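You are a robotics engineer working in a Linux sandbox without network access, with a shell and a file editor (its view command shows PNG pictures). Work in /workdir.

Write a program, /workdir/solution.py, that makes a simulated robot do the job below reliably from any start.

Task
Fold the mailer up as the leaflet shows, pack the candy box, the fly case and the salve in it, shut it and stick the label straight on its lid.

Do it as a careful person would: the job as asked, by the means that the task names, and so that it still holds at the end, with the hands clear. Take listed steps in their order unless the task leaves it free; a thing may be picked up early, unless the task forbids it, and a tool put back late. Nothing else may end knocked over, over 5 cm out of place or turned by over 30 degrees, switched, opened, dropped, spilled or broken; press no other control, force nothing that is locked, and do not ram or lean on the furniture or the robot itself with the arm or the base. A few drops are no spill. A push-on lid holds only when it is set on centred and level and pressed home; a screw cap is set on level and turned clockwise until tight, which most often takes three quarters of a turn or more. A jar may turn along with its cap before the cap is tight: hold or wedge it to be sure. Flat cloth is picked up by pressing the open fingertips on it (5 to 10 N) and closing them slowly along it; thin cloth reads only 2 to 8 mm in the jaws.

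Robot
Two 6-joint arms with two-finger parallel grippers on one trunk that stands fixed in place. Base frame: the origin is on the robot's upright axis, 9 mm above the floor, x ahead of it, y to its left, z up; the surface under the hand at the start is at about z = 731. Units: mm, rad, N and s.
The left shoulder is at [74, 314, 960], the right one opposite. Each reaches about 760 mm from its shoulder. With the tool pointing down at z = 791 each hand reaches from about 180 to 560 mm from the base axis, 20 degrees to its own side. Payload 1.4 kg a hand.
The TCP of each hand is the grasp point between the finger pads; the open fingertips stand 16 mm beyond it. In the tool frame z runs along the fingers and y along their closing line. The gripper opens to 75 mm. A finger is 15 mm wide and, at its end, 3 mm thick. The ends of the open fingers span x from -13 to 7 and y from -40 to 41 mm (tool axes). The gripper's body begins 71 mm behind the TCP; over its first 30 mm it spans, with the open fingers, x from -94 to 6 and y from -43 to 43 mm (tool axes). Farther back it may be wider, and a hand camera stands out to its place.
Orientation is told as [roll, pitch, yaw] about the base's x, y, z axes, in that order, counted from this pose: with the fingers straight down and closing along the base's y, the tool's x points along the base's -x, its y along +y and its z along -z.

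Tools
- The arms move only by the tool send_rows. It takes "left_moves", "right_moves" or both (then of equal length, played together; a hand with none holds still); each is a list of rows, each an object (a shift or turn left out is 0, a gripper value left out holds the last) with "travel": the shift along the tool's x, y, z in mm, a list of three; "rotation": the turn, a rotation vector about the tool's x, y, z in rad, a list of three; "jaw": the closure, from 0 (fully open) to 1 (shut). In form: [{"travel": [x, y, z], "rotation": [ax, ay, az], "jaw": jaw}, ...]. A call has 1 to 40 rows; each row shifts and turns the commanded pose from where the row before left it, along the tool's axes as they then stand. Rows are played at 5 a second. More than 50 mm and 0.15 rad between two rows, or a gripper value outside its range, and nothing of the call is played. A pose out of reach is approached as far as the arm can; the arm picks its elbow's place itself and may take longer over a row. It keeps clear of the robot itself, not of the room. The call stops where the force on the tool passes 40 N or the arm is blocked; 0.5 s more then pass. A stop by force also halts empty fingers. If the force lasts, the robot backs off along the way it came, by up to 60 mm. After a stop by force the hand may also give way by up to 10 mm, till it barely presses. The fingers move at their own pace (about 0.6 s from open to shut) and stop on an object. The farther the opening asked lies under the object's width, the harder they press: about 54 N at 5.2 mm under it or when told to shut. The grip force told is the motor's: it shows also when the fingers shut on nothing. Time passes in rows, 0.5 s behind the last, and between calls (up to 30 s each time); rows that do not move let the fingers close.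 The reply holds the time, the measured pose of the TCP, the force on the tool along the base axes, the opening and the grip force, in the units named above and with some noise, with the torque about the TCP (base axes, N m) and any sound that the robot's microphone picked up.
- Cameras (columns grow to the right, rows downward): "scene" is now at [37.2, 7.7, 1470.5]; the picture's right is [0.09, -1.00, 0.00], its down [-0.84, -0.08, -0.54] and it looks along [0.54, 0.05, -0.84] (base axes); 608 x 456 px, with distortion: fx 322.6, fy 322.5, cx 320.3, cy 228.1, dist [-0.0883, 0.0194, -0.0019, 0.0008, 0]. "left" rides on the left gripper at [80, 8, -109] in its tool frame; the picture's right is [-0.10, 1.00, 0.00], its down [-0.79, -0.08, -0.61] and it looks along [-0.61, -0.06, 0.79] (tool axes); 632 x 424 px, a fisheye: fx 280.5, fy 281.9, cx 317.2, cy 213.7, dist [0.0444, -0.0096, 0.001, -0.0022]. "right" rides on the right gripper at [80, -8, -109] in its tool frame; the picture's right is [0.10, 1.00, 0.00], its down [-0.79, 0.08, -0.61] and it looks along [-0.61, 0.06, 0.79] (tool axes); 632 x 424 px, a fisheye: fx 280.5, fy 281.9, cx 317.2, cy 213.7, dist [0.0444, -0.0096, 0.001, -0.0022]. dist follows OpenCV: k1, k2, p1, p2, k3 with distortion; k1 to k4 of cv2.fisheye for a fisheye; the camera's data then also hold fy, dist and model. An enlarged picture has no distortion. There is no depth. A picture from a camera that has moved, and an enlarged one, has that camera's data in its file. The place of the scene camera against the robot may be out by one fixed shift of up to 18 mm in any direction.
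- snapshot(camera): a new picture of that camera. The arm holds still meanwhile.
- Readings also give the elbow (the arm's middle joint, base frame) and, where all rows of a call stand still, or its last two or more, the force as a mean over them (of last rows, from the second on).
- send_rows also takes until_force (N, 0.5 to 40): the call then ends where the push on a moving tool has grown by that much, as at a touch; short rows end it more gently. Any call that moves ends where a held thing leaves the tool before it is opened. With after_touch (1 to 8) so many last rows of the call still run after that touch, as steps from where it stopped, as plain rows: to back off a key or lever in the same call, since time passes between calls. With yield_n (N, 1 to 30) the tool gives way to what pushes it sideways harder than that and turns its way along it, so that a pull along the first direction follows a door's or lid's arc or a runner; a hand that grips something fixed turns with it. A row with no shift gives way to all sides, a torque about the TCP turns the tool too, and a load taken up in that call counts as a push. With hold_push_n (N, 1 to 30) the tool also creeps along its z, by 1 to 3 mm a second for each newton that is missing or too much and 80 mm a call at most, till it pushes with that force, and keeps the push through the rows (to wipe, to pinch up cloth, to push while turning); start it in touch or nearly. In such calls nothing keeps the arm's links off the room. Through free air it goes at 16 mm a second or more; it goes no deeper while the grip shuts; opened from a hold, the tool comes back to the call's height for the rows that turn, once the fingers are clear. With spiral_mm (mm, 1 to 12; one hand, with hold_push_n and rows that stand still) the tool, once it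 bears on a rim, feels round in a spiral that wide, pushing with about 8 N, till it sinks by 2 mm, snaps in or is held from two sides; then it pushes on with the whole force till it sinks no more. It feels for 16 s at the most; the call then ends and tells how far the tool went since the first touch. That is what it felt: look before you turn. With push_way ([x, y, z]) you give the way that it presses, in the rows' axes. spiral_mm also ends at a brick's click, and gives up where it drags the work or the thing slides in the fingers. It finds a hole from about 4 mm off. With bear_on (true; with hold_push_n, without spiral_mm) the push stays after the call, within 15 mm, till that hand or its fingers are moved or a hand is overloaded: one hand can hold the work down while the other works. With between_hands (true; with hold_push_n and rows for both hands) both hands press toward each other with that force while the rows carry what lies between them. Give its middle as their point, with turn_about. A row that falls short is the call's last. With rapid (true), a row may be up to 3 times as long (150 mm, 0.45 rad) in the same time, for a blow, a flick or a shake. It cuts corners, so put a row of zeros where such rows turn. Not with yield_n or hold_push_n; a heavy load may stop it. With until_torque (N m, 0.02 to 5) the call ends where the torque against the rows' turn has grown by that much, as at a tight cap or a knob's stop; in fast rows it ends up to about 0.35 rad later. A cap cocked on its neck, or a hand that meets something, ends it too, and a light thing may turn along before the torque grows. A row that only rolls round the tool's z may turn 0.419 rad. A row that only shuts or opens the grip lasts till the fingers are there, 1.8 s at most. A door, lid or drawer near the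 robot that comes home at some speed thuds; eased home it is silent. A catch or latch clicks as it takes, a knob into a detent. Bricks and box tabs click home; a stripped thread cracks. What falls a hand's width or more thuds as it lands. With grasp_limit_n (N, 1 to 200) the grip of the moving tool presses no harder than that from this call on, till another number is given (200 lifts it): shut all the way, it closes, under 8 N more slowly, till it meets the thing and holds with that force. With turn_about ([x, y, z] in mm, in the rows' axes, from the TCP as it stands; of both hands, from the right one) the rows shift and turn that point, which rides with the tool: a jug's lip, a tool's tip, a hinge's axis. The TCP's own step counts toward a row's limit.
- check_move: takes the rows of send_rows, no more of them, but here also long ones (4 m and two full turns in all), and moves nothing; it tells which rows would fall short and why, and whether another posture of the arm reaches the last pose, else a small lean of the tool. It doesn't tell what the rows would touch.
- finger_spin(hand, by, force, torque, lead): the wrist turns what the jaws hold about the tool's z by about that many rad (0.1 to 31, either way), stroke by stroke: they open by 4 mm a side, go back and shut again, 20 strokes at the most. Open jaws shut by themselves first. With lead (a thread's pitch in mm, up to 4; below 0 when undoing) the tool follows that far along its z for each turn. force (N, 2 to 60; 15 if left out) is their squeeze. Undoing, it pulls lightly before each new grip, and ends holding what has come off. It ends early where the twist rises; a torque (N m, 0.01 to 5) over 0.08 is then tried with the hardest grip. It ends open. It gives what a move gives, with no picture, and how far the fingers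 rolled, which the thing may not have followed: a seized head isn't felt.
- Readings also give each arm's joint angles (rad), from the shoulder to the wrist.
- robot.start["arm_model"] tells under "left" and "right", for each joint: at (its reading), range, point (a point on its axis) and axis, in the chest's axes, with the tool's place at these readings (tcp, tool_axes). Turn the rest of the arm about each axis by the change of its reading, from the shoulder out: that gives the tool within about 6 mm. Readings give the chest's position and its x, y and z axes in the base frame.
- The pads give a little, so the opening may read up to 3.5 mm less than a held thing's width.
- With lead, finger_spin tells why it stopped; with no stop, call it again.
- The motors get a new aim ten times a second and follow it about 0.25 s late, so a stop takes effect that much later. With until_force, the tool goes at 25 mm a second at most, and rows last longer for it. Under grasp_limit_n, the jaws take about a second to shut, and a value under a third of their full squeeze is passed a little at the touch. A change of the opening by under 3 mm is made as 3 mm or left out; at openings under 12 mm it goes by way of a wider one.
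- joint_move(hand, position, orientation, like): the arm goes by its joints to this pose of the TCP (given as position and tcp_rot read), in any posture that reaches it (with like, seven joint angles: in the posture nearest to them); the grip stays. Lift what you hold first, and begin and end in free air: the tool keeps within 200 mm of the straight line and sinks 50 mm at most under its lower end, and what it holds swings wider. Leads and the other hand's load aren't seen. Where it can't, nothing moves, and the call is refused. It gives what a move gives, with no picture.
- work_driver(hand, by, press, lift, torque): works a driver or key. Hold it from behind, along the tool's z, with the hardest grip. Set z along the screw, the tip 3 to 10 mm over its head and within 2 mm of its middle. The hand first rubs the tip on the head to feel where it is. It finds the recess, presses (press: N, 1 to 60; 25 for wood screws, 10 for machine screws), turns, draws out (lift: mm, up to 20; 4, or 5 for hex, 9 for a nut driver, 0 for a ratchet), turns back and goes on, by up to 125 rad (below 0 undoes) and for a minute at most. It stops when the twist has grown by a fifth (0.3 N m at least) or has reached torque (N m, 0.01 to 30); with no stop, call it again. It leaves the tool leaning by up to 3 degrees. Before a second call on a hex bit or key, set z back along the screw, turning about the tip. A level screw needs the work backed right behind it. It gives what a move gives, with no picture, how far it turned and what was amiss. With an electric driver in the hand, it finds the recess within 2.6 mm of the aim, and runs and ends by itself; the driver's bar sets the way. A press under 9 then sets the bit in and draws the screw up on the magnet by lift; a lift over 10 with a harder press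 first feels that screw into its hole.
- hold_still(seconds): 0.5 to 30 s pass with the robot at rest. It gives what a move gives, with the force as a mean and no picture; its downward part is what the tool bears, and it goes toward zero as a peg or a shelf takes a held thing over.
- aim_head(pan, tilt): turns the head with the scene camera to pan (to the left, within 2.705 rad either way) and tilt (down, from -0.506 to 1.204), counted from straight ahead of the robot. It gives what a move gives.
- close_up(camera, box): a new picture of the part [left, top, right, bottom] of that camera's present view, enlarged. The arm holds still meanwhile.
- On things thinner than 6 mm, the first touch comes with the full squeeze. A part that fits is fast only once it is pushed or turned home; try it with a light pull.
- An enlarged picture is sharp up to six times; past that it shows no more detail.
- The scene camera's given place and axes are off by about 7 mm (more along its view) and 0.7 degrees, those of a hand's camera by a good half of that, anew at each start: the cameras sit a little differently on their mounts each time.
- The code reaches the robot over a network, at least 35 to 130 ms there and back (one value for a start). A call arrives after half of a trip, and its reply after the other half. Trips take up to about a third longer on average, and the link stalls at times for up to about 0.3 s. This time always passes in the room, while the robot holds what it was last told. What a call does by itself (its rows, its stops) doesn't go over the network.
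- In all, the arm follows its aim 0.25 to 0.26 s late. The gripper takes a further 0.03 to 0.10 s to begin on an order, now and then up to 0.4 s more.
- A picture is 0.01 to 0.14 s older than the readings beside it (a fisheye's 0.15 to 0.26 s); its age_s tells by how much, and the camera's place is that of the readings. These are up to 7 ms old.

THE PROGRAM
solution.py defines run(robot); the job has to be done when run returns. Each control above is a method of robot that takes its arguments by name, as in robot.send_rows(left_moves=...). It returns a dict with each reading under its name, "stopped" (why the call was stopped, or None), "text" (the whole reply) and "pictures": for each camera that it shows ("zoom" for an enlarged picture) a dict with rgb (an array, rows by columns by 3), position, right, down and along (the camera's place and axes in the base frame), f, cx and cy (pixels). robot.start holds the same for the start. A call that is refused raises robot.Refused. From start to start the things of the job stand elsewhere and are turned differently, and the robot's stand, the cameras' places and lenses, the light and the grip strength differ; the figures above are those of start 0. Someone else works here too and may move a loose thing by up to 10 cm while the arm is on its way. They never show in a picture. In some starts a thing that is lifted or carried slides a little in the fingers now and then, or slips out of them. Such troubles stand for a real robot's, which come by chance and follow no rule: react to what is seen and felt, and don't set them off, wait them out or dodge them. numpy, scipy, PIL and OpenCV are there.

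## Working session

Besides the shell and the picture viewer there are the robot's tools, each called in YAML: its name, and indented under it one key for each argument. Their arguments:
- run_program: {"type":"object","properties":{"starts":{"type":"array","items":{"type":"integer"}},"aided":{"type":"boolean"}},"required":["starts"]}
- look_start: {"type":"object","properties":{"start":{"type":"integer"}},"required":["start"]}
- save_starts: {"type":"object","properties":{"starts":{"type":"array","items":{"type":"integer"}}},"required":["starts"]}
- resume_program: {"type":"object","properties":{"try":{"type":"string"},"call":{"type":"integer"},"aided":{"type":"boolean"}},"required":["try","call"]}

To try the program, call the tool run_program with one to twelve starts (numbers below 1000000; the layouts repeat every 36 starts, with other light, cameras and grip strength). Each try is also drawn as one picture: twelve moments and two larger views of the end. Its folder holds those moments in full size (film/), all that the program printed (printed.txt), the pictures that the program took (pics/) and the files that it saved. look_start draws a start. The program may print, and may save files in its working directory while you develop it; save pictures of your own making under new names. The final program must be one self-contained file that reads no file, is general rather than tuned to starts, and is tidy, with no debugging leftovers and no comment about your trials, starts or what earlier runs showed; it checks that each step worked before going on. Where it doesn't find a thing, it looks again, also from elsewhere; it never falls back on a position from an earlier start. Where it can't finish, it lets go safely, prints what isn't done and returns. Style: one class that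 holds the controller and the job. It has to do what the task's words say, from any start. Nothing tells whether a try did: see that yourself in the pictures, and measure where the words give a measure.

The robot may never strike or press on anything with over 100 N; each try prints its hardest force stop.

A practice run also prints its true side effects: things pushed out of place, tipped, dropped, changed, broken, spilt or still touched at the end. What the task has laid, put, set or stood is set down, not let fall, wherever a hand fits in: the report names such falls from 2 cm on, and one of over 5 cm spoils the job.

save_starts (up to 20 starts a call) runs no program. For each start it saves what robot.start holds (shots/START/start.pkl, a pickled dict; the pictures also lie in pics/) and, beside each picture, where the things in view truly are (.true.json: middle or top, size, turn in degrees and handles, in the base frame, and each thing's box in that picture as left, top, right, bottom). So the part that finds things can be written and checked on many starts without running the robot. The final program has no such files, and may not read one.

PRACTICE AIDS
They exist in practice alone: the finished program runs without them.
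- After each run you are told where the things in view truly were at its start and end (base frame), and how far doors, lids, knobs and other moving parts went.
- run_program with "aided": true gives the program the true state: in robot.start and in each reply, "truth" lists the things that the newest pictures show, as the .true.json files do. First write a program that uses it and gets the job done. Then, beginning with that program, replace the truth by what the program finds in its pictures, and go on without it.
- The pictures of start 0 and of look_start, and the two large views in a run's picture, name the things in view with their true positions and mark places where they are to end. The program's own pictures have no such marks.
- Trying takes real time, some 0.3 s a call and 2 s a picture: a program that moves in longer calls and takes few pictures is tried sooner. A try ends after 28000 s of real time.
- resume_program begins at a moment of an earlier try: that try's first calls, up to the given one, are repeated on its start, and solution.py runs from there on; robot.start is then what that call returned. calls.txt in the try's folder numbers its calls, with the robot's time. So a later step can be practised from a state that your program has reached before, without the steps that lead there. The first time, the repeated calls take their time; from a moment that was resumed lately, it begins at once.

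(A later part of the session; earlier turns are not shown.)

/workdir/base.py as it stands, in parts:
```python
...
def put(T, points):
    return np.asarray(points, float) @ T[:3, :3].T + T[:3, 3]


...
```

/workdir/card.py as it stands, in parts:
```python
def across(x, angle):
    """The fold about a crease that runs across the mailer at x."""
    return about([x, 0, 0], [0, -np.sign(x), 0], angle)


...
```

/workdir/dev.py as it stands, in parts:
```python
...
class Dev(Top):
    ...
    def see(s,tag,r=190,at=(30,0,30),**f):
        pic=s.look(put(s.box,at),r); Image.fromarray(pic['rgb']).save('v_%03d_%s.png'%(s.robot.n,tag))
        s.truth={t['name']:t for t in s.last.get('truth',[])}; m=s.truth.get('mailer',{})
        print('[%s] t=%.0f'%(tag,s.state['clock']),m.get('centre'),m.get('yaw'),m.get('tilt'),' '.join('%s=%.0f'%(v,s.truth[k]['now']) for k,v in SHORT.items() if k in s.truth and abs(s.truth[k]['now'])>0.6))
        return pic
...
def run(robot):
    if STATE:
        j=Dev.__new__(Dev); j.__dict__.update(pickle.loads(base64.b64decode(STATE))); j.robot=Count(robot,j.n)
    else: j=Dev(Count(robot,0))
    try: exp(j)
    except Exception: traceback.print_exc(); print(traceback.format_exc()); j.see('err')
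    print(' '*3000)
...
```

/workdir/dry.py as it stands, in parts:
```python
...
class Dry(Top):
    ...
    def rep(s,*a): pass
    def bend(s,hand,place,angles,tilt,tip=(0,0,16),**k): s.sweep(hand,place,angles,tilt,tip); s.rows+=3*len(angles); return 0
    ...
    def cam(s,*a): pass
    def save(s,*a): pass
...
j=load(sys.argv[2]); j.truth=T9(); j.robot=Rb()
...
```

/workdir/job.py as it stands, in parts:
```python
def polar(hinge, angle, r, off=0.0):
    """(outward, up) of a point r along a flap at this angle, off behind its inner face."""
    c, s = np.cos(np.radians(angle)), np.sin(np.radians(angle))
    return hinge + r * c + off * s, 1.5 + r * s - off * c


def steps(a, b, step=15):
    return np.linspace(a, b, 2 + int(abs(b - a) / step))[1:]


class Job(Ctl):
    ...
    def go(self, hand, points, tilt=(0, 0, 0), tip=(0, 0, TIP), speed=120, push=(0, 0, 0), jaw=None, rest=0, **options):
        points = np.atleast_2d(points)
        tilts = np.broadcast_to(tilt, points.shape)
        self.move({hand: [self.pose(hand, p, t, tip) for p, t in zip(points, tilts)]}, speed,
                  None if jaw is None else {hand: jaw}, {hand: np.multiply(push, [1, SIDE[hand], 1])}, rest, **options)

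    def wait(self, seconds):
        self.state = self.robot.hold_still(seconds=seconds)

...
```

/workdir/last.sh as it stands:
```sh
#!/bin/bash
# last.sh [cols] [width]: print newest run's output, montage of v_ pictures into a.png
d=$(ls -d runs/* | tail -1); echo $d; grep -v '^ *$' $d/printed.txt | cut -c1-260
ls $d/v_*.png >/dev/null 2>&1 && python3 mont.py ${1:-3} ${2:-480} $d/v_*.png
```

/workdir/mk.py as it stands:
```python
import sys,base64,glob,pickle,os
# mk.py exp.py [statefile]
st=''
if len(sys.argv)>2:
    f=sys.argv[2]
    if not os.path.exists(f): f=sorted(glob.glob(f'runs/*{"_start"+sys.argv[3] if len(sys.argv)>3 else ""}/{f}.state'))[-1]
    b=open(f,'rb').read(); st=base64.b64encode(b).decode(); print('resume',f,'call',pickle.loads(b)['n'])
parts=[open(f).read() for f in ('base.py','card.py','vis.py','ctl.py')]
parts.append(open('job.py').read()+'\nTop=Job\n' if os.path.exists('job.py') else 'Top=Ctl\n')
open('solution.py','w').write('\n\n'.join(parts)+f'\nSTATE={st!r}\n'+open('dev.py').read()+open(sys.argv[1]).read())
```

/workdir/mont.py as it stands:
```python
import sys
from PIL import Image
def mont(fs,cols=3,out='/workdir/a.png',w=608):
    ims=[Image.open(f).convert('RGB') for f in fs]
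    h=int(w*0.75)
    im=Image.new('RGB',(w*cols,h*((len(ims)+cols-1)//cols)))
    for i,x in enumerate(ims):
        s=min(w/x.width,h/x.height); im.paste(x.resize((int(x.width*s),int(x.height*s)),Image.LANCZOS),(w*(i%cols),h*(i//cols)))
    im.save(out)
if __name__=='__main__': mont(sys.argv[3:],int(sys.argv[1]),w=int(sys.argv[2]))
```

run_program:
  starts: [0,6,9,21,23,65]
  aided: true

```text
start 0: the program ran to its end; ended at 112 s after 65 calls; force stops 0; side effects: gift mailer is still touched; picture: runs/039_start0/film.png
truly, at the start (base frame, mm): mailer middle [456.0, 27.0, 733.0], turned -88.0 degrees; candy box middle [550.0, 343.0, 740.0], turned -52.0 degrees; mailer inside top [460.0, 27.0, 734.0], turned -88.0 degrees; fly case middle [601.0, 231.0, 740.0], turned 12.0 degrees; salve middle [554.0, 446.0, 740.0], turned 72.0 degrees; label middle [427.0, -286.0, 807.0], turned -68.0 degrees; mailer right front ear middle [381.0, -88.0, 733.0], turned to -0.0 degrees (shut 90.0, open 0.0); mailer front wall middle [376.0, 24.0, 733.0], turned to 0.0 degrees (shut 90.0, open 0.0); mailer right outer wall middle [461.0, -95.0, 733.0], turned to -0.0 degrees (shut 90.0, open 0.0); mailer left front ear middle [373.0, 136.0, 733.0], turned to -0.0 degrees (shut 90.0, open 0.0); mailer right wall top middle [462.0, -128.0, 733.0], turned to -0.0 degrees (shut 90.0, open 0.0); mailer right inner wall middle [463.0, -159.0, 733.0], turned to -0.0 degrees (shut 90.0, open 0.0); mailer left outer wall middle [451.0, 150.0, 733.0], turned to -0.0 degrees (shut 90.0, open 0.0); mailer right back ear middle [539.0, -82.0, 733.0], turned to 0.0 degrees (shut 90.0, open 0.0); label feeder middle [470.0, -269.0, 769.0], turned -68.0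 degrees; mailer back wall middle [537.0, 30.0, 733.0], turned to -0.0 degrees (shut 90.0, open 0.0)
truly, at the end (base frame, mm): mailer middle [457.0, 28.0, 733.0], turned -88.0 degrees; candy box middle [550.0, 343.0, 740.0], turned -52.0 degrees; mailer inside top [461.0, 28.0, 734.0], turned -88.0 degrees; fly case middle [601.0, 231.0, 740.0], turned 12.0 degrees; salve middle [554.0, 446.0, 740.0], turned 72.0 degrees; label middle [427.0, -286.0, 807.0], turned -68.0 degrees; mailer front wall middle [376.0, 25.0, 733.0], turned to 0.0 degrees (shut 90.0, open 0.0); mailer back wall middle [537.0, 31.0, 733.0], turned to 0.0 degrees (shut 90.0, open 0.0); mailer left inner wall middle [450.0, 192.0, 761.0], turned to 73.8 degrees (shut 90.0, open 0.0); mailer right outer wall middle [461.0, -95.0, 733.0], turned to 0.0 degrees (shut 90.0, open 0.0); mailer left wall top middle [451.0, 182.0, 733.0], turned to 4.1 degrees (shut 90.0, open 0.0); mailer right front ear middle [382.0, -88.0, 733.0], turned to 0.0 degrees (shut 90.0, open 0.0); mailer right back ear middle [540.0, -82.0, 733.0], turned to 0.0 degrees (shut 90.0, open 0.0); mailer left outer wall middle [452.0, 150.0, 733.0], turned to -0.0 degrees (shut 90.0, open 0.0); mailer right wall top middle [462.0, -127.0, 733.0], turned to -0.0 degrees (shut 90.0, open 0.0); mailer left front ear middle [373.0, 137.0, 733.0], turned to 0.0 degrees (shut 90.0, open 0.0)
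truly, parts that move: mailer right front ear turns from 90 (shut) to 0 (open) degrees: -0 at the start, -0 to -0 on the way, 0 at the end; mailer front wall turns from 90 (shut) to 0 (open) degrees: 0 at the start, 0 to 0 on the way, 0 at the end; mailer right outer wall turns from 90 (shut) to 0 (open) degrees: -0 at the start, -0 to -0 on the way, 0 at the end; mailer left front ear turns from 90 (shut) to 0 (open) degrees: -0 at the start, -0 to -0 on the way, 0 at the end; mailer right wall top turns from 90 (shut) to 0 (open) degrees: -0 at the start, -0 to -0 on the way, -0 at the end; mailer right inner wall turns from 90 (shut) to 0 (open) degrees: -0 at the start, -0 to -0 on the way, -0 at the end; mailer left outer wall turns from 90 (shut) to 0 (open) degrees: -0 at the start, -0 to 5.7 on the way, -0 at the end; mailer right back ear turns from 90 (shut) to 0 (open) degrees: 0 at the start, 0 to 0 on the way, 0 at the end

start 6: the program ran to its end; ended at 75 s after 54 calls; force stops 1, the hardest at 41 N; side effects: gift mailer is still touched; picture: runs/039_start6/film.png
truly, at the start (base frame, mm): mailer middle [468.0, -123.0, 740.0], turned -98.0 degrees; candy box middle [623.0, 238.0, 747.0], turned -91.0 degrees; mailer inside top [472.0, -123.0, 741.0], turned -98.0 degrees; fly case middle [500.0, 245.0, 747.0], turned -75.0 degrees; salve middle [618.0, 113.0, 747.0], turned 170.0 degrees; label middle [567.0, -363.0, 814.0], turned -132.0 degrees; mailer right inner wall middle [441.0, -307.0, 740.0], turned to -0.0 degrees (shut 90.0, open 0.0); mailer right wall top middle [446.0, -276.0, 740.0], turned to -0.0 degrees (shut 90.0, open 0.0); label feeder middle [600.0, -394.0, 776.0], turned -132.0 degrees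; mailer right front ear middle [374.0, -223.0, 740.0], turned to -0.0 degrees (shut 90.0, open 0.0); mailer right outer wall middle [451.0, -244.0, 740.0], turned to -0.0 degrees (shut 90.0, open 0.0); mailer right back ear middle [530.0, -245.0, 740.0], turned to 0.0 degrees (shut 90.0, open 0.0)
truly, at the end (base frame, mm): mailer middle [469.0, -122.0, 740.0], turned -98.0 degrees; candy box middle [623.0, 238.0, 747.0], turned -91.0 degrees; mailer inside top [473.0, -122.0, 741.0], turned -98.0 degrees; fly case middle [500.0, 245.0, 747.0], turned -75.0 degrees; label middle [567.0, -363.0, 814.0], turned -132.0 degrees; mailer left inner wall middle [496.0, 63.0, 740.0], turned to -0.0 degrees (shut 90.0, open 0.0); mailer back wall middle [548.0, -133.0, 740.0], turned to -0.0 degrees (shut 90.0, open 0.0); mailer front wall middle [389.0, -110.0, 740.0], turned to 0.0 degrees (shut 90.0, open 0.0); mailer left wall top middle [491.0, 32.0, 740.0], turned to -0.0 degrees (shut 90.0, open 0.0); mailer right outer wall middle [451.0, -243.0, 740.0], turned to 0.0 degrees (shut 90.0, open 0.0); mailer left outer wall middle [486.0, -1.0, 740.0], turned to 0.0 degrees (shut 90.0, open 0.0); mailer left front ear middle [407.0, 1.0, 740.0], turned to 0.0 degrees (shut 90.0, open 0.0); mailer right back ear middle [531.0, -244.0, 740.0], turned to 0.0 degrees (shut 90.0, open 0.0); mailer right front ear middle [374.0, -222.0, 740.0], turned to 0.0 degrees (shut 90.0, open 0.0); mailer right wall top middle [446.0, -275.0, 740.0], turned to -0.0 degrees (shut 90.0, open 0.0); mailer left back ear middle [563.0, -22.0, 740.0], turned to 0.0 degrees (shut 90.0, open 0.0)
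truly, parts that move: mailer right inner wall turns from 90 (shut) to 0 (open) degrees: -0 at the start, -0 to -0 on the way, -0 at the end; mailer right wall top turns from 90 (shut) to 0 (open) degrees: -0 at the start, -0 to -0 on the way, -0 at the end; mailer right front ear turns from 90 (shut) to 0 (open) degrees: -0 at the start, -0 to -0 on the way, 0 at the end; mailer right outer wall turns from 90 (shut) to 0 (open) degrees: -0 at the start, -0 to -0 on the way, 0 at the end; mailer right back ear turns from 90 (shut) to 0 (open) degrees: 0 at the start, 0 to 0 on the way, 0 at the end; mailer front wall turns from 90 (shut) to 0 (open) degrees: 0 at the start, 0 to 0 on the way, 0 at the end; mailer left front ear turns from 90 (shut) to 0 (open) degrees: -0 at the start, -0 to -0 on the way, 0 at the end; mailer left outer wall turns from 90 (shut) to 0 (open) degrees: -0 at the start, -0 to -0 on the way, 0 at the end

start 9: the program ran to its end; ended at 116 s after 65 calls; force stops 0; side effects: gift mailer is still touched; picture: runs/039_start9/film.png
truly, at the start (base frame, mm): mailer middle [466.0, -45.0, 741.0], turned -86.0 degrees; candy box middle [498.0, 421.0, 748.0], turned 57.0 degrees; mailer inside top [470.0, -44.0, 742.0], turned -86.0 degrees; fly case middle [532.0, 279.0, 748.0], turned 175.0 degrees; salve middle [419.0, 302.0, 748.0], turned 92.0 degrees; label middle [478.0, -323.0, 814.0], turned -120.0 degrees; mailer left inner wall middle [454.0, 141.0, 741.0], turned to -0.0 degrees (shut 90.0, open 0.0); mailer left front ear middle [380.0, 62.0, 741.0], turned to -0.0 degrees (shut 90.0, open 0.0); mailer left wall top middle [456.0, 110.0, 741.0], turned to -0.0 degrees (shut 90.0, open 0.0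); mailer left outer wall middle [458.0, 78.0, 741.0], turned to -0.0 degrees (shut 90.0, open 0.0); label feeder middle [517.0, -345.0, 777.0], turned -120.0 degrees; mailer left back ear middle [538.0, 73.0, 741.0], turned to 0.0 degrees (shut 90.0, open 0.0); mailer front wall middle [386.0, -50.0, 741.0], turned to 0.0 degrees (shut 90.0, open 0.0); mailer right inner wall middle [479.0, -230.0, 741.0], turned to -0.0 degrees (shut 90.0, open 0.0); mailer right front ear middle [395.0, -162.0, 741.0], turned to -0.0 degrees (shut 90.0, open 0.0); mailer left lid wing middle [619.0, 69.0, 741.0], turned to 0.0 degrees (shut 90.0, open 0.0)
truly, at the end (base frame, mm): mailer middle [466.0, -44.0, 741.0], turned -86.0 degrees; candy box middle [498.0, 421.0, 748.0], turned 57.0 degrees; mailer inside top [470.0, -44.0, 742.0], turned -86.0 degrees; fly case middle [532.0, 279.0, 748.0], turned 175.0 degrees; salve middle [419.0, 302.0, 748.0], turned 92.0 degrees; label middle [478.0, -323.0, 814.0], turned -120.0 degrees; mailer front wall middle [386.0, -50.0, 741.0], turned to 0.0 degrees (shut 90.0, open 0.0); mailer back wall middle [547.0, -39.0, 741.0], turned to 0.0 degrees (shut 90.0, open 0.0); mailer left inner wall middle [456.0, 119.0, 770.0], turned to 71.2 degrees (shut 90.0, open 0.0); mailer right outer wall middle [475.0, -167.0, 741.0], turned to 0.0 degrees (shut 90.0, open 0.0); mailer left wall top middle [456.0, 110.0, 742.0], turned to 7.2 degrees (shut 90.0, open 0.0); mailer right front ear middle [395.0, -162.0, 741.0], turned to 0.0 degrees (shut 90.0, open 0.0); mailer right back ear middle [553.0, -151.0, 741.0], turned to 0.0 degrees (shut 90.0, open 0.0); mailer left outer wall middle [458.0, 78.0, 741.0], turned to 0.5 degrees (shut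 90.0, open 0.0); mailer right wall top middle [477.0, -199.0, 741.0], turned to -0.0 degrees (shut 90.0, open 0.0); mailer left front ear middle [380.0, 62.0, 741.0], turned to 0.0 degrees (shut 90.0, open 0.0)
truly, parts that move: mailer left inner wall turns from 90 (shut) to 0 (open) degrees: -0 at the start, -0 to 120.3 on the way, 71.2 at the end; mailer left front ear turns from 90 (shut) to 0 (open) degrees: -0 at the start, -0 to -0 on the way, 0 at the end; mailer left wall top turns from 90 (shut) to 0 (open) degrees: -0 at the start, -0 to 18.3 on the way, 7.2 at the end; mailer left outer wall turns from 90 (shut) to 0 (open) degrees: -0 at the start, -0 to 4.8 on the way, 0.5 at the end; mailer left back ear turns from 90 (shut) to 0 (open) degrees: 0 at the start, 0 to 0 on the way, 0 at the end; mailer front wall turns from 90 (shut) to 0 (open) degrees: 0 at the start, 0 to 0 on the way, 0 at the end; mailer right inner wall turns from 90 (shut) to 0 (open) degrees: -0 at the start, -0 to -0 on the way, -0 at the end; mailer right front ear turns from 90 (shut) to 0 (open) degrees: -0 at the start, -0 to -0 on the way, 0 at the end

start 21: the program ran to its end; ended at 110 s after 65 calls; force stops 0; side effects: gift mailer is still touched; picture: runs/039_start21/film.png
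truly, at the start (base frame, mm): mailer middle [489.0, -39.0, 737.0], turned -84.0 degrees; candy box middle [390.0, 359.0, 744.0], turned 100.0 degrees; mailer inside top [493.0, -39.0, 739.0], turned -84.0 degrees; fly case middle [488.0, 316.0, 744.0], turned 59.0 degrees; salve middle [400.0, 233.0, 744.0], turned 55.0 degrees; label middle [658.0, -233.0, 811.0], turned -116.0 degrees; mailer left inner wall middle [469.0, 146.0, 737.0], turned to -0.0 degrees (shut 90.0, open 0.0); mailer left front ear middle [398.0, 64.0, 737.0], turned to -0.0 degrees (shut 90.0, open 0.0); mailer left wall top middle [472.0, 115.0, 737.0], turned to -0.0 degrees (shut 90.0, open 0.0); mailer left outer wall middle [476.0, 83.0, 737.0], turned to -0.0 degrees (shut 90.0, open 0.0); mailer left back ear middle [556.0, 81.0, 737.0], turned to 0.0 degrees (shut 90.0, open 0.0); mailer right front ear middle [423.0, -160.0, 737.0], turned to -0.0 degrees (shut 90.0, open 0.0); mailer front wall middle [410.0, -48.0, 737.0], turned to 0.0 degrees (shut 90.0, open 0.0); mailer right inner wall middle [510.0, -224.0, 737.0], turned to -0.0 degrees (shut 90.0, open 0.0); mailer right wall top middle [507.0, -193.0, 737.0], turned to -0.0 degrees (shut 90.0, open 0.0); mailer leaflet middle [692.0, 343.0, 868.0], turned -88.0 degrees
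truly, at the end (base frame, mm): mailer middle [490.0, -39.0, 737.0], turned -84.0 degrees; candy box middle [390.0, 359.0, 744.0], turned 100.0 degrees; mailer inside top [494.0, -39.0, 739.0], turned -84.0 degrees; fly case middle [488.0, 316.0, 744.0], turned 59.0 degrees; salve middle [400.0, 233.0, 744.0], turned 55.0 degrees; label middle [658.0, -233.0, 811.0], turned -116.0 degrees; mailer front wall middle [410.0, -48.0, 737.0], turned to 0.0 degrees (shut 90.0, open 0.0); mailer back wall middle [570.0, -30.0, 737.0], turned to 0.0 degrees (shut 90.0, open 0.0); mailer left inner wall middle [472.0, 124.0, 766.0], turned to 69.4 degrees (shut 90.0, open 0.0); mailer right outer wall middle [503.0, -161.0, 737.0], turned to 0.0 degrees (shut 90.0, open 0.0); mailer left wall top middle [473.0, 115.0, 738.0], turned to 8.8 degrees (shut 90.0, open 0.0); mailer right front ear middle [424.0, -159.0, 737.0], turned to 0.0 degrees (shut 90.0, open 0.0); mailer right back ear middle [581.0, -142.0, 737.0], turned to 0.0 degrees (shut 90.0, open 0.0); mailer left outer wall middle [476.0, 83.0, 737.0], turned to 0.1 degrees (shut 90.0, open 0.0); mailer right wall top middle [507.0, -193.0, 737.0], turned to -0.0 degrees (shut 90.0, open 0.0); mailer left front ear middle [399.0, 64.0, 737.0], turned to 0.0 degrees (shut 90.0, open 0.0)
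truly, parts that move: mailer left inner wall turns from 90 (shut) to 0 (open) degrees: -0 at the start, -0 to 117.5 on the way, 69.4 at the end; mailer left front ear turns from 90 (shut) to 0 (open) degrees: -0 at the start, -0 to -0 on the way, 0 at the end; mailer left wall top turns from 90 (shut) to 0 (open) degrees: -0 at the start, -0 to 20.8 on the way, 8.8 at the end; mailer left outer wall turns from 90 (shut) to 0 (open) degrees: -0 at the start, -0 to 4.2 on the way, 0.1 at the end; mailer left back ear turns from 90 (shut) to 0 (open) degrees: 0 at the start, 0 to 0 on the way, 0 at the end; mailer right front ear turns from 90 (shut) to 0 (open) degrees: -0 at the start, -0 to -0 on the way, 0 at the end; mailer front wall turns from 90 (shut) to 0 (open) degrees: 0 at the start, 0 to 0 on the way, 0 at the end; mailer right inner wall turns from 90 (shut) to 0 (open) degrees: -0 at the start, -0 to -0 on the way, -0 at the end

start 23: the program ran to its end; ended at 123 s after 72 calls; force stops 0; side effects: gift mailer is still touched; picture: runs/039_start23/film.png
truly, at the start (base frame, mm): mailer middle [459.0, -22.0, 748.0], turned -72.0 degrees; candy box middle [525.0, 254.0, 755.0], turned 19.0 degrees; mailer inside top [463.0, -21.0, 750.0], turned -72.0 degrees; fly case middle [348.0, 304.0, 755.0], turned 93.0 degrees; salve middle [494.0, 386.0, 755.0], turned 110.0 degrees; label middle [599.0, -354.0, 822.0], turned -39.0 degrees; mailer front wall middle [383.0, -47.0, 748.0], turned to 0.0 degrees (shut 90.0, open 0.0); mailer left front ear middle [349.0, 60.0, 748.0], turned to -0.0 degrees (shut 90.0, open 0.0); mailer right front ear middle [419.0, -154.0, 748.0], turned to -0.0 degrees (shut 90.0, open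 0.0); mailer left outer wall middle [421.0, 94.0, 748.0], turned to -0.0 degrees (shut 90.0, open 0.0); mailer right outer wall middle [497.0, -139.0, 748.0], turned to -0.0 degrees (shut 90.0, open 0.0); mailer left wall top middle [411.0, 125.0, 748.0], turned to -0.0 degrees (shut 90.0, open 0.0); mailer right wall top middle [507.0, -169.0, 748.0], turned to -0.0 degrees (shut 90.0, open 0.0); mailer left inner wall middle [401.0, 155.0, 748.0], turned to -0.0 degrees (shut 90.0, open 0.0); mailer back wall middle [536.0, 3.0, 748.0], turned to -0.0 degrees (shut 90.0, open 0.0); mailer right inner wall middle [517.0, -199.0, 748.0], turned to -0.0 degrees (shut 90.0, open 0.0)
truly, at the end (base frame, mm): mailer middle [433.0, -11.0, 748.0], turned -86.0 degrees; candy box middle [525.0, 254.0, 755.0], turned 19.0 degrees; mailer inside top [437.0, -11.0, 750.0], turned -86.0 degrees; fly case middle [348.0, 304.0, 755.0], turned 93.0 degrees; salve middle [494.0, 386.0, 755.0], turned 110.0 degrees; label middle [599.0, -354.0, 822.0], turned -39.0 degrees; mailer front wall middle [353.0, -17.0, 748.0], turned to 0.0 degrees (shut 90.0, open 0.0); mailer back wall middle [513.0, -6.0, 748.0], turned to 0.0 degrees (shut 90.0, open 0.0); mailer left inner wall middle [421.0, 152.0, 777.0], turned to 69.8 degrees (shut 90.0, open 0.0); mailer right outer wall middle [441.0, -134.0, 748.0], turned to 0.0 degrees (shut 90.0, open 0.0); mailer left wall top middle [422.0, 143.0, 749.0], turned to 7.8 degrees (shut 90.0, open 0.0); mailer right front ear middle [361.0, -129.0, 748.0], turned to 0.0 degrees (shut 90.0, open 0.0); mailer right back ear middle [519.0, -118.0, 748.0], turned to 0.0 degrees (shut 90.0, open 0.0); mailer left outer wall middle [424.0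, 111.0, 748.0], turned to 0.4 degrees (shut 90.0, open 0.0); mailer right wall top middle [443.0, -166.0, 748.0], turned to 0.0 degrees (shut 90.0, open 0.0); mailer left front ear middle [346.0, 95.0, 748.0], turned to 0.0 degrees (shut 90.0, open 0.0)
truly, parts that move: mailer front wall turns from 90 (shut) to 0 (open) degrees: 0 at the start, 0 to 0 on the way, 0 at the end; mailer left front ear turns from 90 (shut) to 0 (open) degrees: -0 at the start, -0 to -0 on the way, 0 at the end; mailer right front ear turns from 90 (shut) to 0 (open) degrees: -0 at the start, -0 to -0 on the way, 0 at the end; mailer left outer wall turns from 90 (shut) to 0 (open) degrees: -0 at the start, -0 to 5.6 on the way, 0.4 at the end; mailer right outer wall turns from 90 (shut) to 0 (open) degrees: -0 at the start, -0 to -0 on the way, 0 at the end; mailer left wall top turns from 90 (shut) to 0 (open) degrees: -0 at the start, -0 to 18.9 on the way, 7.8 at the end; mailer right wall top turns from 90 (shut) to 0 (open) degrees: -0 at the start, -0 to -0 on the way, 0 at the end; mailer left inner wall turns from 90 (shut) to 0 (open) degrees: -0 at the start, -0 to 118.1 on the way, 69.8 at the end

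start 65: the program ran to its end; ended at 126 s after 72 calls; force stops 0; side effects: gift mailer is still touched; picture: runs/039_start65/film.png
truly, at the start (base frame, mm): mailer middle [408.0, -18.0, 751.0], turned -73.0 degrees; candy box middle [336.0, 391.0, 758.0], turned 1.0 degrees; mailer inside top [412.0, -16.0, 752.0], turned -73.0 degrees; fly case middle [482.0, 298.0, 758.0], turned -116.0 degrees; salve middle [434.0, 437.0, 758.0], turned -89.0 degrees; label middle [574.0, -238.0, 825.0], turned -118.0 degrees; mailer left inner wall middle [354.0, 161.0, 751.0], turned to -0.0 degrees (shut 90.0, open 0.0); mailer left wall top middle [363.0, 131.0, 751.0], turned to -0.0 degrees (shut 90.0, open 0.0); mailer left outer wall middle [372.0, 100.0, 751.0], turned to -0.0 degrees (shut 90.0, open 0.0); mailer left back ear middle [451.0, 113.0, 751.0], turned to 0.0 degrees (shut 90.0, open 0.0); mailer left front ear middle [300.0, 67.0, 751.0], turned to -0.0 degrees (shut 90.0, open 0.0); mailer left lid wing middle [531.0, 128.0, 751.0], turned to 0.0 degrees (shut 90.0, open 0.0); mailer right front ear middle [365.0, -148.0, 751.0], turned to -0.0 degrees (shut 90.0, open 0.0); mailer right inner wall middle [462.0, -196.0, 751.0], turned to -0.0 degrees (shut 90.0, open 0.0); mailer back wall middle [485.0, 6.0, 751.0], turned to -0.0 degrees (shut 90.0, open 0.0); mailer right wall top middle [453.0, -166.0, 751.0], turned to -0.0 degrees (shut 90.0, open 0.0)
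truly, at the end (base frame, mm): mailer middle [443.0, -2.0, 751.0], turned -88.0 degrees; candy box middle [336.0, 391.0, 758.0], turned 1.0 degrees; mailer inside top [447.0, -2.0, 752.0], turned -88.0 degrees; fly case middle [482.0, 298.0, 758.0], turned -116.0 degrees; salve middle [434.0, 437.0, 758.0], turned -89.0 degrees; label middle [574.0, -238.0, 825.0], turned -118.0 degrees; mailer front wall middle [363.0, -4.0, 751.0], turned to 0.0 degrees (shut 90.0, open 0.0); mailer back wall middle [524.0, 1.0, 751.0], turned to 0.0 degrees (shut 90.0, open 0.0); mailer left inner wall middle [438.0, 162.0, 780.0], turned to 71.6 degrees (shut 90.0, open 0.0); mailer right outer wall middle [447.0, -124.0, 751.0], turned to 0.0 degrees (shut 90.0, open 0.0); mailer left wall top middle [438.0, 153.0, 752.0], turned to 6.8 degrees (shut 90.0, open 0.0); mailer right front ear middle [368.0, -117.0, 751.0], turned to 0.0 degrees (shut 90.0, open 0.0); mailer right back ear middle [526.0, -112.0, 751.0], turned to 0.0 degrees (shut 90.0, open 0.0); mailer left outer wall middle [439.0, 121.0, 751.0], turned to 0.5 degrees (shut 90.0, open 0.0); mailer right wall top middle [448.0, -157.0, 751.0], turned to 0.0 degrees (shut 90.0, open 0.0); mailer left front ear middle [361.0, 108.0, 751.0], turned to 0.0 degrees (shut 90.0, open 0.0)
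truly, parts that move: mailer left inner wall turns from 90 (shut) to 0 (open) degrees: -0 at the start, -0 to 121.1 on the way, 71.6 at the end; mailer left wall top turns from 90 (shut) to 0 (open) degrees: -0 at the start, -0 to 18 on the way, 6.8 at the end; mailer left outer wall turns from 90 (shut) to 0 (open) degrees: -0 at the start, -0 to 5.9 on the way, 0.5 at the end; mailer left back ear turns from 90 (shut) to 0 (open) degrees: 0 at the start, 0 to 0 on the way, 0 at the end; mailer left front ear turns from 90 (shut) to 0 (open) degrees: -0 at the start, -0 to -0 on the way, 0 at the end; mailer left lid wing turns from 90 (shut) to 0 (open) degrees: 0 at the start, 0 to 0 on the way, 0 at the end; mailer right front ear turns from 90 (shut) to 0 (open) degrees: -0 at the start, -0 to -0 on the way, 0 at the end; mailer right inner wall turns from 90 (shut) to 0 (open) degrees: -0 at the start, -0 to -0 on the way, 0 at the end
```

```bash
cd /workdir; for d in runs/039*; do echo $d; grep -E '^\[|gap|!|Trouble|Error' $d/printed.txt | cut -c1-150; done
```

```text
runs/039_start0
[true] t=5 [456.0, 27.0, 733.0] -88.0 0 
[up] t=80 [456.0, 28.0, 733.0] -88.0 0 Lt=16 Li=37
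[rel] t=82 [456.0, 28.0, 733.0] -88.0 0 Lt=2 Li=15
[fold] t=88 [457.0, 28.0, 733.0] -88.0 0 Lo=6 Lt=15 Li=124
[held] t=109 [457.0, 28.0, 733.0] -88.0 0 Lo=6 Lt=14 Li=125
[rel] t=112 [457.0, 28.0, 733.0] -88.0 0 Lt=4 Li=74
runs/039_start21
[true] t=5 [489.0, -39.0, 737.0] -84.0 0 
[up] t=79 [490.0, -39.0, 737.0] -84.0 0 Lt=20 Li=28
[rel] t=81 [490.0, -39.0, 737.0] -84.0 0 Lt=5 Li=9
[fold] t=87 [490.0, -39.0, 737.0] -84.0 0 Lo=4 Lt=21 Li=116
[held] t=108 [490.0, -39.0, 737.0] -84.0 0 Lo=4 Lt=20 Li=118
[rel] t=110 [490.0, -39.0, 737.0] -84.0 0 Lt=9 Li=69
runs/039_start23
[true] t=6 [459.0, -22.0, 748.0] -72.0 0 
[443.7  -5.8 742.8] 4.523457958685246
[slid] t=73 [433.0, -11.0, 748.0] -86.0 0 
[up] t=92 [433.0, -11.0, 748.0] -86.0 0 Lt=19 Li=33
[rel] t=93 [433.0, -11.0, 748.0] -86.0 0 Lt=5 Li=13
[fold] t=100 [433.0, -11.0, 748.0] -86.0 0 Lo=6 Lt=19 Li=117
[held] t=120 [433.0, -11.0, 748.0] -86.0 0 Lo=6 Lt=17 Li=118
[rel] t=123 [433.0, -11.0, 748.0] -86.0 0 Lt=8 Li=70
runs/039_start6
[true] t=5 [468.0, -123.0, 740.0] -98.0 0 
   gap 99 reach 8
   gap 99 reach 316
  ! stops so far: 1, the hardest at 41 N
  ! stopped in row 6 (left hand): the force on the tool passed its limit at 41 N (the readings are from after the stop); the commanded pose is now the
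    raise Trouble("a move was stopped: " + why)
<run_path>.Trouble: a move was stopped: stopped in row 6 (left hand): the force on the tool passed its limit at 41 N (the readings are from after the 
    raise Trouble("a move was stopped: " + why)
<run_path>.Trouble: a move was stopped: stopped in row 6 (left hand): the force on the tool passed its limit at 41 N (the readings are from after the 
[err] t=75 [469.0, -122.0, 740.0] -98.0 0 
runs/039_start65
[true] t=5 [408.0, -18.0, 751.0] -73.0 0 
[442.6  -4.3 747.9] 1.9823083183022625
[slid] t=75 [443.0, -2.0, 751.0] -88.0 0 
[up] t=94 [443.0, -2.0, 751.0] -88.0 0 Lt=18 Li=34
[rel] t=96 [443.0, -2.0, 751.0] -88.0 0 Lt=4 Li=14
[fold] t=102 [443.0, -2.0, 751.0] -88.0 0 Lo=6 Lt=17 Li=120
[held] t=123 [443.0, -2.0, 751.0] -88.0 0 Lo=6 Lt=16 Li=121
[rel] t=126 [443.0, -2.0, 751.0] -88.0 0 Lt=7 Li=72
runs/039_start9
[true] t=5 [466.0, -45.0, 741.0] -86.0 0 
[up] t=84 [466.0, -45.0, 741.0] -86.0 0 Lt=18 Li=35
[rel] t=85 [466.0, -45.0, 741.0] -86.0 0 Lt=4 Li=13
[fold] t=92 [466.0, -45.0, 741.0] -86.0 0 Lo=5 Lt=18 Li=119
[held] t=113 [466.0, -44.0, 741.0] -86.0 0 Lo=5 Lt=16 Li=120
[rel] t=116 [466.0, -44.0, 741.0] -86.0 0 Lt=7 Li=71
```

```bash
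cd /workdir; sed -i "s/except Exception: traceback.print_exc(); print(traceback.format_exc()); j.see('err')/except Exception as e: print(repr(e),[(f.name,f.lineno) for f in traceback.extract_tb(e.__traceback__)][1:]); j.see('err')/" dev.py; cat > e.py <<'EOF'
def exp(j):
    L,R='left','right'
    tilt=(90,25,15); Y=62
    def wall(a,off=5):
        o,z=polar(51.5,a,44,off); return np.array([-o,Y,z])
    def way(a): return (np.sin(np.radians(max(a,55))),0,np.cos(np.radians(max(a,55))))
    for back,fw in ((62,120),(None,130),(75,None)):
        if back:
            j.go(R,[(-25,Y,90),(-25,Y,50)],tilt)
            j.go(R,[wall(back,-6)+(0,0,6)],tilt,speed=40,push=(-2,0,0)); j.wait(2); j.see('back',120)
            j.go(R,[(-30,Y,55),(-30,Y,90)],tilt); j.see('rel',120)
        if fw:
            j.go(R,[(-85,Y,90),wall(60)],tilt)
            j.bend(R,wall,steps(70,fw),tilt,way=way,force=3); j.wait(6); j.see('fold',120)
            j.go(R,[wall(a) for a in steps(fw,60)]+[(-85,Y,90)],tilt); j.see('rel',120)
EOF
python3 mk.py e.py runs/029_start29/a.state
```

```text
resume runs/029_start29/a.state call 120
```

resume_program:
  try: "029_start29"
  call: 120
  aided: true

```text
start 29: the program ran to its end; ended at 221 s after 33 calls; force stops 0; side effects: gift mailer is still touched; picture: runs/040_start29/film.png
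truly, at the start (base frame, mm): mailer middle [408.0, -18.0, 734.0], turned -73.0 degrees; candy box middle [336.0, 391.0, 741.0], turned 1.0 degrees; mailer inside top [412.0, -16.0, 735.0], turned -73.0 degrees; fly case middle [482.0, 298.0, 741.0], turned -116.0 degrees; salve middle [434.0, 437.0, 741.0], turned -89.0 degrees; label middle [574.0, -238.0, 807.0], turned -118.0 degrees; mailer left inner wall middle [354.0, 161.0, 734.0], turned to -0.0 degrees (shut 90.0, open 0.0); mailer left wall top middle [363.0, 131.0, 734.0], turned to -0.0 degrees (shut 90.0, open 0.0); mailer left outer wall middle [372.0, 100.0, 734.0], turned to -0.0 degrees (shut 90.0, open 0.0); mailer left front ear middle [300.0, 67.0, 734.0], turned to -0.0 degrees (shut 90.0, open 0.0); mailer left back ear middle [451.0, 113.0, 734.0], turned to 0.0 degrees (shut 90.0, open 0.0); mailer left lid wing middle [531.0, 128.0, 734.0], turned to 0.0 degrees (shut 90.0, open 0.0); mailer right front ear middle [365.0, -148.0, 734.0], turned to -0.0 degrees (shut 90.0, open 0.0); mailer right inner wall middle [462.0, -196.0, 734.0], turned to -0.0 degrees (shut 90.0, open 0.0); mailer right wall top middle [453.0, -166.0, 734.0], turned to -0.0 degrees (shut 90.0, open 0.0); mailer front wall middle [331.0, -41.0, 734.0], turned to 0.0 degrees (shut 90.0, open 0.0)
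truly, at the end (base frame, mm): mailer middle [426.0, 1.0, 734.0], turned -88.0 degrees; candy box middle [336.0, 391.0, 741.0], turned 1.0 degrees; mailer inside top [430.0, 2.0, 735.0], turned -88.0 degrees; fly case middle [482.0, 298.0, 741.0], turned -116.0 degrees; salve middle [434.0, 437.0, 741.0], turned -89.0 degrees; label middle [574.0, -238.0, 807.0], turned -118.0 degrees; mailer back wall middle [505.0, 4.0, 744.0], turned to 20.4 degrees (shut 90.0, open 0.0); mailer front wall middle [364.0, -1.0, 760.0], turned to 67.3 degrees (shut 90.0, open 0.0); mailer right front ear middle [366.0, -113.0, 758.0], turned to -7.1 degrees (shut 90.0, open 0.0); mailer left back ear middle [499.0, 117.0, 743.0], turned to 0.1 degrees (shut 90.0, open 0.0); mailer right outer wall middle [431.0, -121.0, 734.0], turned to 0.0 degrees (shut 90.0, open 0.0); mailer left outer wall middle [422.0, 124.0, 734.0], turned to 0.1 degrees (shut 90.0, open 0.0); mailer lid middle [579.0, 7.0, 771.0], turned to 0.1 degrees (shut 90.0, open 0.0); mailer right back ear middle [508.0, -108.0, 743.0], turned to 0.0 degrees (shut 90.0, open 0.0); mailer right wall top middle [432.0, -153.0, 734.0], turned to 0.0 degrees (shut 90.0, open 0.0); mailer left front ear middle [357.0, 111.0, 758.0], turned to -7.1 degrees (shut 90.0, open 0.0)
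truly, parts that move: mailer left inner wall turns from 90 (shut) to 0 (open) degrees: -0 at the start, -0 to 69.3 on the way, 69.3 at the end; mailer left wall top turns from 90 (shut) to 0 (open) degrees: -0 at the start, -0 to 5 on the way, 4.9 at the end; mailer left outer wall turns from 90 (shut) to 0 (open) degrees: -0 at the start, -0 to 0.8 on the way, 0.1 at the end; mailer left front ear turns from 90 (shut) to 0 (open) degrees: -0 at the start, -20.5 to 0.1 on the way, -7.1 at the end; mailer left back ear turns from 90 (shut) to 0 (open) degrees: 0 at the start, 0 to 0.1 on the way, 0.1 at the end; mailer left lid wing turns from 90 (shut) to 0 (open) degrees: 0 at the start, 0 to 0 on the way, 0 at the end; mailer right front ear turns from 90 (shut) to 0 (open) degrees: -0 at the start, -20.5 to 0.9 on the way, -7.1 at the end; mailer right inner wall turns from 90 (shut) to 0 (open) degrees: -0 at the start, -0 to -0 on the way, 0 at the end
```

```bash
cd /workdir && ./last.sh | grep -v bend
```

```text
runs/040_start29
[back] t=180 [426.0, 1.0, 734.0] -88.0 0 F=59 B=20 Lfe=-7 Rfe=-7
[rel] t=182 [426.0, 1.0, 734.0] -88.0 0 F=67 B=20 Lfe=-7 Rfe=-7
[fold] t=195 [426.0, 1.0, 734.0] -88.0 0 F=121 B=20 Lfe=-7 Rfe=-7
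[rel] t=197 [426.0, 1.0, 734.0] -88.0 0 F=84 B=20 Lfe=-7 Lt=5 Rfe=-7
[fold] t=211 [426.0, 1.0, 734.0] -88.0 0 F=130 B=20 Lfe=-7 Rfe=-7
[rel] t=213 [426.0, 1.0, 734.0] -88.0 0 F=84 B=20 Lfe=-7 Lt=5 Rfe=-7
[back] t=219 [426.0, 1.0, 734.0] -88.0 0 F=66 B=20 Lfe=-7 Rfe=-7
[rel] t=221 [426.0, 1.0, 734.0] -88.0 0 F=67 B=20 Lfe=-7 Rfe=-7
```

```bash
cd /workdir; cat > e.py <<'EOF'
def exp(j):
    L,R='left','right'
    S=lambda t,**f: (j.rep(L),j.see(t,110,(0,70,40),**f))
    def chain(lo,ab,r,off=0):
        lo,ab=np.radians([lo,ab])
        return np.array([0,93.3+62*np.cos(lo)+r*np.cos(ab)+off*np.sin(ab),62*np.sin(lo)+r*np.sin(ab)-off*np.cos(ab)])
    def lid(a): return put(across(51.5,a),(236,58,-6))
    t=(0,45,24)
    j.go(L,[lid(68)+(-30,100,10),lid(68)+(0,45,0),lid(68)],t,jaw=0); S('behind',F=77,B=77,Lfe=90,Lbe=90,Lo=52,Li=25)
    j.go(L,[lid(80),lid(94)],t,speed=60,push=(-0.7,0,0)); S('B',B=92)
    j.go(L,[lid(78),lid(78)+(0,50,0),(-40,150,170)],t,speed=100); S('rel',B=84)
    t=(90,35,20)
    j.go(L,[(-80,80,100),(-76,72,42)],t); S('front')
    j.go(L,(-53,72,42),t,speed=40,push=(2,0,0)); S('F',F=92)
    j.go(L,[(-72,72,42),(-80,100,130)],t); S('rel',F=84)
    j.go(L,(0,190,130),(0,15,28),jaw=54)
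    j.save('a')
    j.go(L,chain(50,75,40,14),(0,15,28),(0,-27,16),jaw=54)
    for lo,ga,r,w,ti in [(60,35,38,54,15),(80,45,38,54,15),(92,55,40,54,15),(92,80,43,54,15),(92,100,45,54,15),(92,120,46,48,10),(91,135,46,40,5),(90,150,46,30,0)]:
        j.go(L,chain(lo,lo+ga,r,4),(0,ti,28),(0,-w/2,16),speed=50,jaw=w)
    S('rolled',Lo=90,Li=120,Lt=30)
    j.save('b')
    j.go(L,(0,89.5,12),(0,0,28),speed=30,jaw=22,push=(0,0,-4),rest=3); S('down')
    for w in (14,10,0):
        j.go(L,(0,89.5,10),(0,0,28),speed=30,jaw=w,push=(0,0,-4),rest=8); S('sq%d'%w)
    j.cam(L,'c')
    j.go(L,(0,89.5,18),(0,0,28),jaw=35,rest=3); S('open'); j.cam(L,'c')
    j.save('c')
EOF
python3 dry.py e.py runs/034_start29/a.state && python3 mk.py e.py runs/034_start29/a.state
```

```text
[behind] (11, 'tuck', 11, 'z184', 'x-27') (11, 'front', 21, 'z15', 'x-158') gap 114
[B] (5, 'tuck', 11, 'z200', 'x-109') (5, 'right wing', 33, 'z15', 'x-158') gap 89
[rel] (83, 'left inner', 11, 'z185', 'x-193') (11, 'front', 21, 'z15', 'x-158') gap 181
[front] (18, 'front', 11, 'z63', 'x-171') (11, 'front', 21, 'z15', 'x-158') gap 81
[F] (10, 'front', 11, 'z63', 'x-147') (-2, 'front', 21, 'z15', 'x-158') gap 72
[rel] (68, 'left inner', 11, 'z151', 'x-175') (5, 'front', 21, 'z15', 'x-158') gap 119
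[rolled] (-7, 'left inner', 11, 'z49', 'x-159') (5, 'front', 21, 'z15', 'x-158') gap 17
[down] (-10, 'left front ear', 11, 'z35', 'x-160') (5, 'front', 21, 'z15', 'x-158') gap 23
[sq14] (-10, 'left front ear', 11, 'z33', 'x-160') (5, 'front', 21, 'z15', 'x-158') gap 23
[sq10] (-10, 'left front ear', 11, 'z33', 'x-160') (5, 'front', 21, 'z15', 'x-158') gap 23
[sq0] (-10, 'left front ear', 11, 'z33', 'x-160') (5, 'front', 21, 'z15', 'x-158') gap 23
[open] (-10, 'left top', 12, 'z42', 'x-159') (5, 'front', 21, 'z15', 'x-158') gap 24
time 38.4
resume runs/034_start29/a.state call 227
```

resume_program:
  try: "034_start29"
  call: 227
  aided: true

```text
start 29: the program ran to its end; ended at 376 s after 38 calls; force stops 0; side effects: gift mailer is still touched; gift mailer left inner is still touched; picture: runs/041_start29/film.png
truly, at the start (base frame, mm): mailer middle [408.0, -18.0, 734.0], turned -73.0 degrees; candy box middle [336.0, 391.0, 741.0], turned 1.0 degrees; mailer inside top [412.0, -16.0, 735.0], turned -73.0 degrees; fly case middle [482.0, 298.0, 741.0], turned -116.0 degrees; salve middle [434.0, 437.0, 741.0], turned -89.0 degrees; label middle [574.0, -238.0, 807.0], turned -118.0 degrees; mailer left inner wall middle [354.0, 161.0, 734.0], turned to -0.0 degrees (shut 90.0, open 0.0); mailer left wall top middle [363.0, 131.0, 734.0], turned to -0.0 degrees (shut 90.0, open 0.0); mailer left outer wall middle [372.0, 100.0, 734.0], turned to -0.0 degrees (shut 90.0, open 0.0); mailer left front ear middle [300.0, 67.0, 734.0], turned to -0.0 degrees (shut 90.0, open 0.0); mailer left back ear middle [451.0, 113.0, 734.0], turned to 0.0 degrees (shut 90.0, open 0.0); mailer left lid wing middle [531.0, 128.0, 734.0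], turned to 0.0 degrees (shut 90.0, open 0.0); mailer right front ear middle [365.0, -148.0, 734.0], turned to -0.0 degrees (shut 90.0, open 0.0); mailer right inner wall middle [462.0, -196.0, 734.0], turned to -0.0 degrees (shut 90.0, open 0.0); mailer right wall top middle [453.0, -166.0, 734.0], turned to -0.0 degrees (shut 90.0, open 0.0); mailer front wall middle [331.0, -41.0, 734.0], turned to 0.0 degrees (shut 90.0, open 0.0)
truly, at the end (base frame, mm): mailer middle [424.0, 1.0, 734.0], turned -87.0 degrees; candy box middle [336.0, 391.0, 741.0], turned 1.0 degrees; mailer inside top [428.0, 1.0, 735.0], turned -87.0 degrees; fly case middle [482.0, 298.0, 741.0], turned -116.0 degrees; salve middle [434.0, 437.0, 741.0], turned -89.0 degrees; label middle [574.0, -238.0, 807.0], turned -118.0 degrees; mailer left outer wall middle [419.0, 94.0, 763.0], turned to 90.1 degrees (shut 90.0, open 0.0); mailer left inner wall middle [420.0, 85.0, 768.0], turned to 120.3 degrees (shut 90.0, open 0.0); mailer left front ear middle [388.0, 90.0, 763.0], turned to 89.6 degrees (shut 90.0, open 0.0); mailer left wall top middle [419.0, 92.0, 794.0], turned to 51.3 degrees (shut 90.0, open 0.0); mailer left back ear middle [451.0, 93.0, 763.0], turned to 89.6 degrees (shut 90.0, open 0.0); mailer back wall middle [478.0, 4.0, 763.0], turned to 84.5 degrees (shut 90.0, open 0.0); mailer front wall middle [370.0, -1.0, 762.0], turned to 84.4 degrees (shut 90.0, open 0.0); mailer right outer wall middle [430.0, -121.0, 734.0], turned to 0.0 degrees (shut 90.0, open 0.0); mailer right back ear middle [487.0, -108.0, 761.0], turned to -9.8 degrees (shut 90.0, open 0.0); mailer right front ear middle [372.0, -114.0, 761.0], turned to -7.1 degrees (shut 90.0, open 0.0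)
truly, parts that move: mailer left inner wall turns from 90 (shut) to 0 (open) degrees: -0 at the start, -2.8 to 134.2 on the way, 120.3 at the end; mailer left wall top turns from 90 (shut) to 0 (open) degrees: -0 at the start, -0 to 60 on the way, 51.3 at the end; mailer left outer wall turns from 90 (shut) to 0 (open) degrees: -0 at the start, -0 to 91.8 on the way, 90.1 at the end; mailer left front ear turns from 90 (shut) to 0 (open) degrees: -0 at the start, -0 to 96.9 on the way, 89.6 at the end; mailer left back ear turns from 90 (shut) to 0 (open) degrees: 0 at the start, 0 to 96.5 on the way, 89.6 at the end; mailer left lid wing turns from 90 (shut) to 0 (open) degrees: 0 at the start, 0 to 0.1 on the way, 0.1 at the end; mailer right front ear turns from 90 (shut) to 0 (open) degrees: -0 at the start, -7.1 to -0 on the way, -7.1 at the end; mailer right inner wall turns from 90 (shut) to 0 (open) degrees: -0 at the start, -0 to -0 on the way, -0 at the end
```

```bash
cd /workdir && ./last.sh 4 400
```

```text
runs/041_start29
    left tip [124.9  56.3 169.7] goal [126.2  58.  168.8] F [-4.4  1.8  0.1] w 0.0 dq [  0. -15.   6.  17.  -5. -11.]
[behind] t=329 [422.0, 2.0, 734.0] -87.0 0 F=77 B=77 lid=-2 Rfe=-7 Rbe=-10
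    left tip [ 68.9  65.  188.3] goal [ 44.6  58.  184.5] F [ 9.4 -0.7 -0.1] w 0.0 dq [-19.  25. -18. -59.  47. -11.]
[B] t=332 [422.0, 2.0, 734.0] -87.0 0 F=77 B=81 lid=10 tuck=12 Rfe=-7 Rbe=-10
    left tip [-39.9 149.7 169.6] goal [-40. 150. 170.] F [ 4.8  0.7 -0.6] w 0.0 dq [ 4. 16. -9. -2.  6.  8.]
[rel] t=335 [422.0, 2.0, 734.0] -87.0 0 F=77 B=84 lid=1 Lbe=87 Li=24 Rfe=-7 Rbe=-10
    left tip [-77.1  72.7  42.1] goal [-76.  72.  42.] F [-0.2  2.1  2.3] w 0.0 dq [ -6. -17. -10.  21. -12.  -5.]
[front] t=340 [422.0, 2.0, 734.0] -87.0 0 F=77 B=84 lid=1 Lfe=90 Lo=51 Lt=3 Li=24 Rfe=-7 Rbe=-10
    left tip [-56.   73.1  39.9] goal [-53.  72.  42.] F [-3.3 -0.2  0.1] w 0.0 dq [ 12.  -8.  20.  28. -13.  20.]
[F] t=341 [423.0, 2.0, 734.0] -87.0 0 F=93 B=84 Lfe=90 Lbe=87 Lo=51 Lt=3 Li=24 Rfe=-7 Rbe=-10
    left tip [-79.5 100.2 131.7] goal [-80. 100. 130.] F [-0.7 -0.3 -3.1] w 0.0 dq [ 2.  9.  5. -3.  7.  9.]
[rel] t=343 [423.0, 2.0, 734.0] -87.0 0 F=84 B=84 lid=1 Lfe=90 Li=24 Rfe=-7 Rbe=-10
SAVED a call 240
    left tip [ 4.4 79.1 29.5] goal [-0.  81.8 24.2] F [-1.5  2.   2.2] w 29.9 dq [ -2. -21.   2. -13.  -0.   5.]
[rolled] t=357 [423.0, 2.0, 734.0] -87.0 0 F=84 B=84 Lfe=89 Lbe=89 Lo=90 Lt=14 Li=134 Rbe=-10
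SAVED b call 250
    left tip [ 7.6 82.1 21.9] goal [-0.  89.5 12. ] F [ 0.7 -0.6  6.9] w 22.3 dq [  7. -50. -23. -33.  16.   8.]
[down] t=360 [423.0, 2.0, 734.0] -87.0 0 F=84 B=84 Lfe=90 Lbe=90 Lo=90 Lt=31 Li=131 Rbe=-10
  ! stopped in row 4 (left hand): the held thing left the tool; the commanded pose is now the measured one
  forces [[0.0, 0.1, -0.6], [0.4, -0.1, 2.3]]
    left tip [ 1.2 85.8  9.2] goal [-0.  89.5 10. ] F [ 0.9 -0.7  3.1] w 15.1 dq [  0. -31. -15. -40.  -5.   3.]
[sq14] t=364 [423.0, 2.0, 734.0] -87.0 0 F=84 B=84 Lfe=90 Lbe=90 Lo=90 Lt=50 Li=123 Rfe=-7 Rbe=-10
  ! stopped in row 3 (left hand): the held thing left the tool; the commanded pose is now the measured one
  forces [[0.0, 0.9, 0.0], [-0.8, -0.8, 2.7]]
  ! stopped in row 3 (left hand): the held thing left the tool; the commanded pose is now the measured one
  forces [[-0.1, -0.5, -0.3], [0.4, -0.8, 0.7]]
    left tip [ 0.4 86.7  6.3] goal [-0.  89.5 10. ] F [ 0.1 -1.8  2.2] w 10.1 dq [ -3. -25. -11. -48.  -4.   2.]
[sq10] t=371 [424.0, 1.0, 734.0] -87.0 0 F=84 B=84 Lfe=90 Lbe=90 Lo=90 Lt=59 Li=120 Rfe=-7 Rbe=-10
    left tip [ 2.6 85.1  7.7] goal [-0.  89.5 10. ] F [ 1.5 -2.9  4. ] w 8.6 dq [ -2. -25. -10. -50.  -2.  -1.]
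[sq0] t=374 [424.0, 1.0, 734.0] -87.0 0 F=84 B=84 Lfe=90 Lbe=90 Lo=90 Lt=60 Li=120 Rfe=-7 Rbe=-10
    left tip [-2.3 93.8 12.1] goal [-0.  89.5 18. ] F [ 0.3  0.1 -2.9] w 35.6 dq [ -0.  24.  18. -19.   5.  -1.]
[open] t=376 [424.0, 1.0, 734.0] -87.0 0 F=84 B=84 Lfe=90 Lbe=90 Lo=90 Lt=51 Li=120 Rfe=-7 Rbe=-10
SAVED c call 265
```

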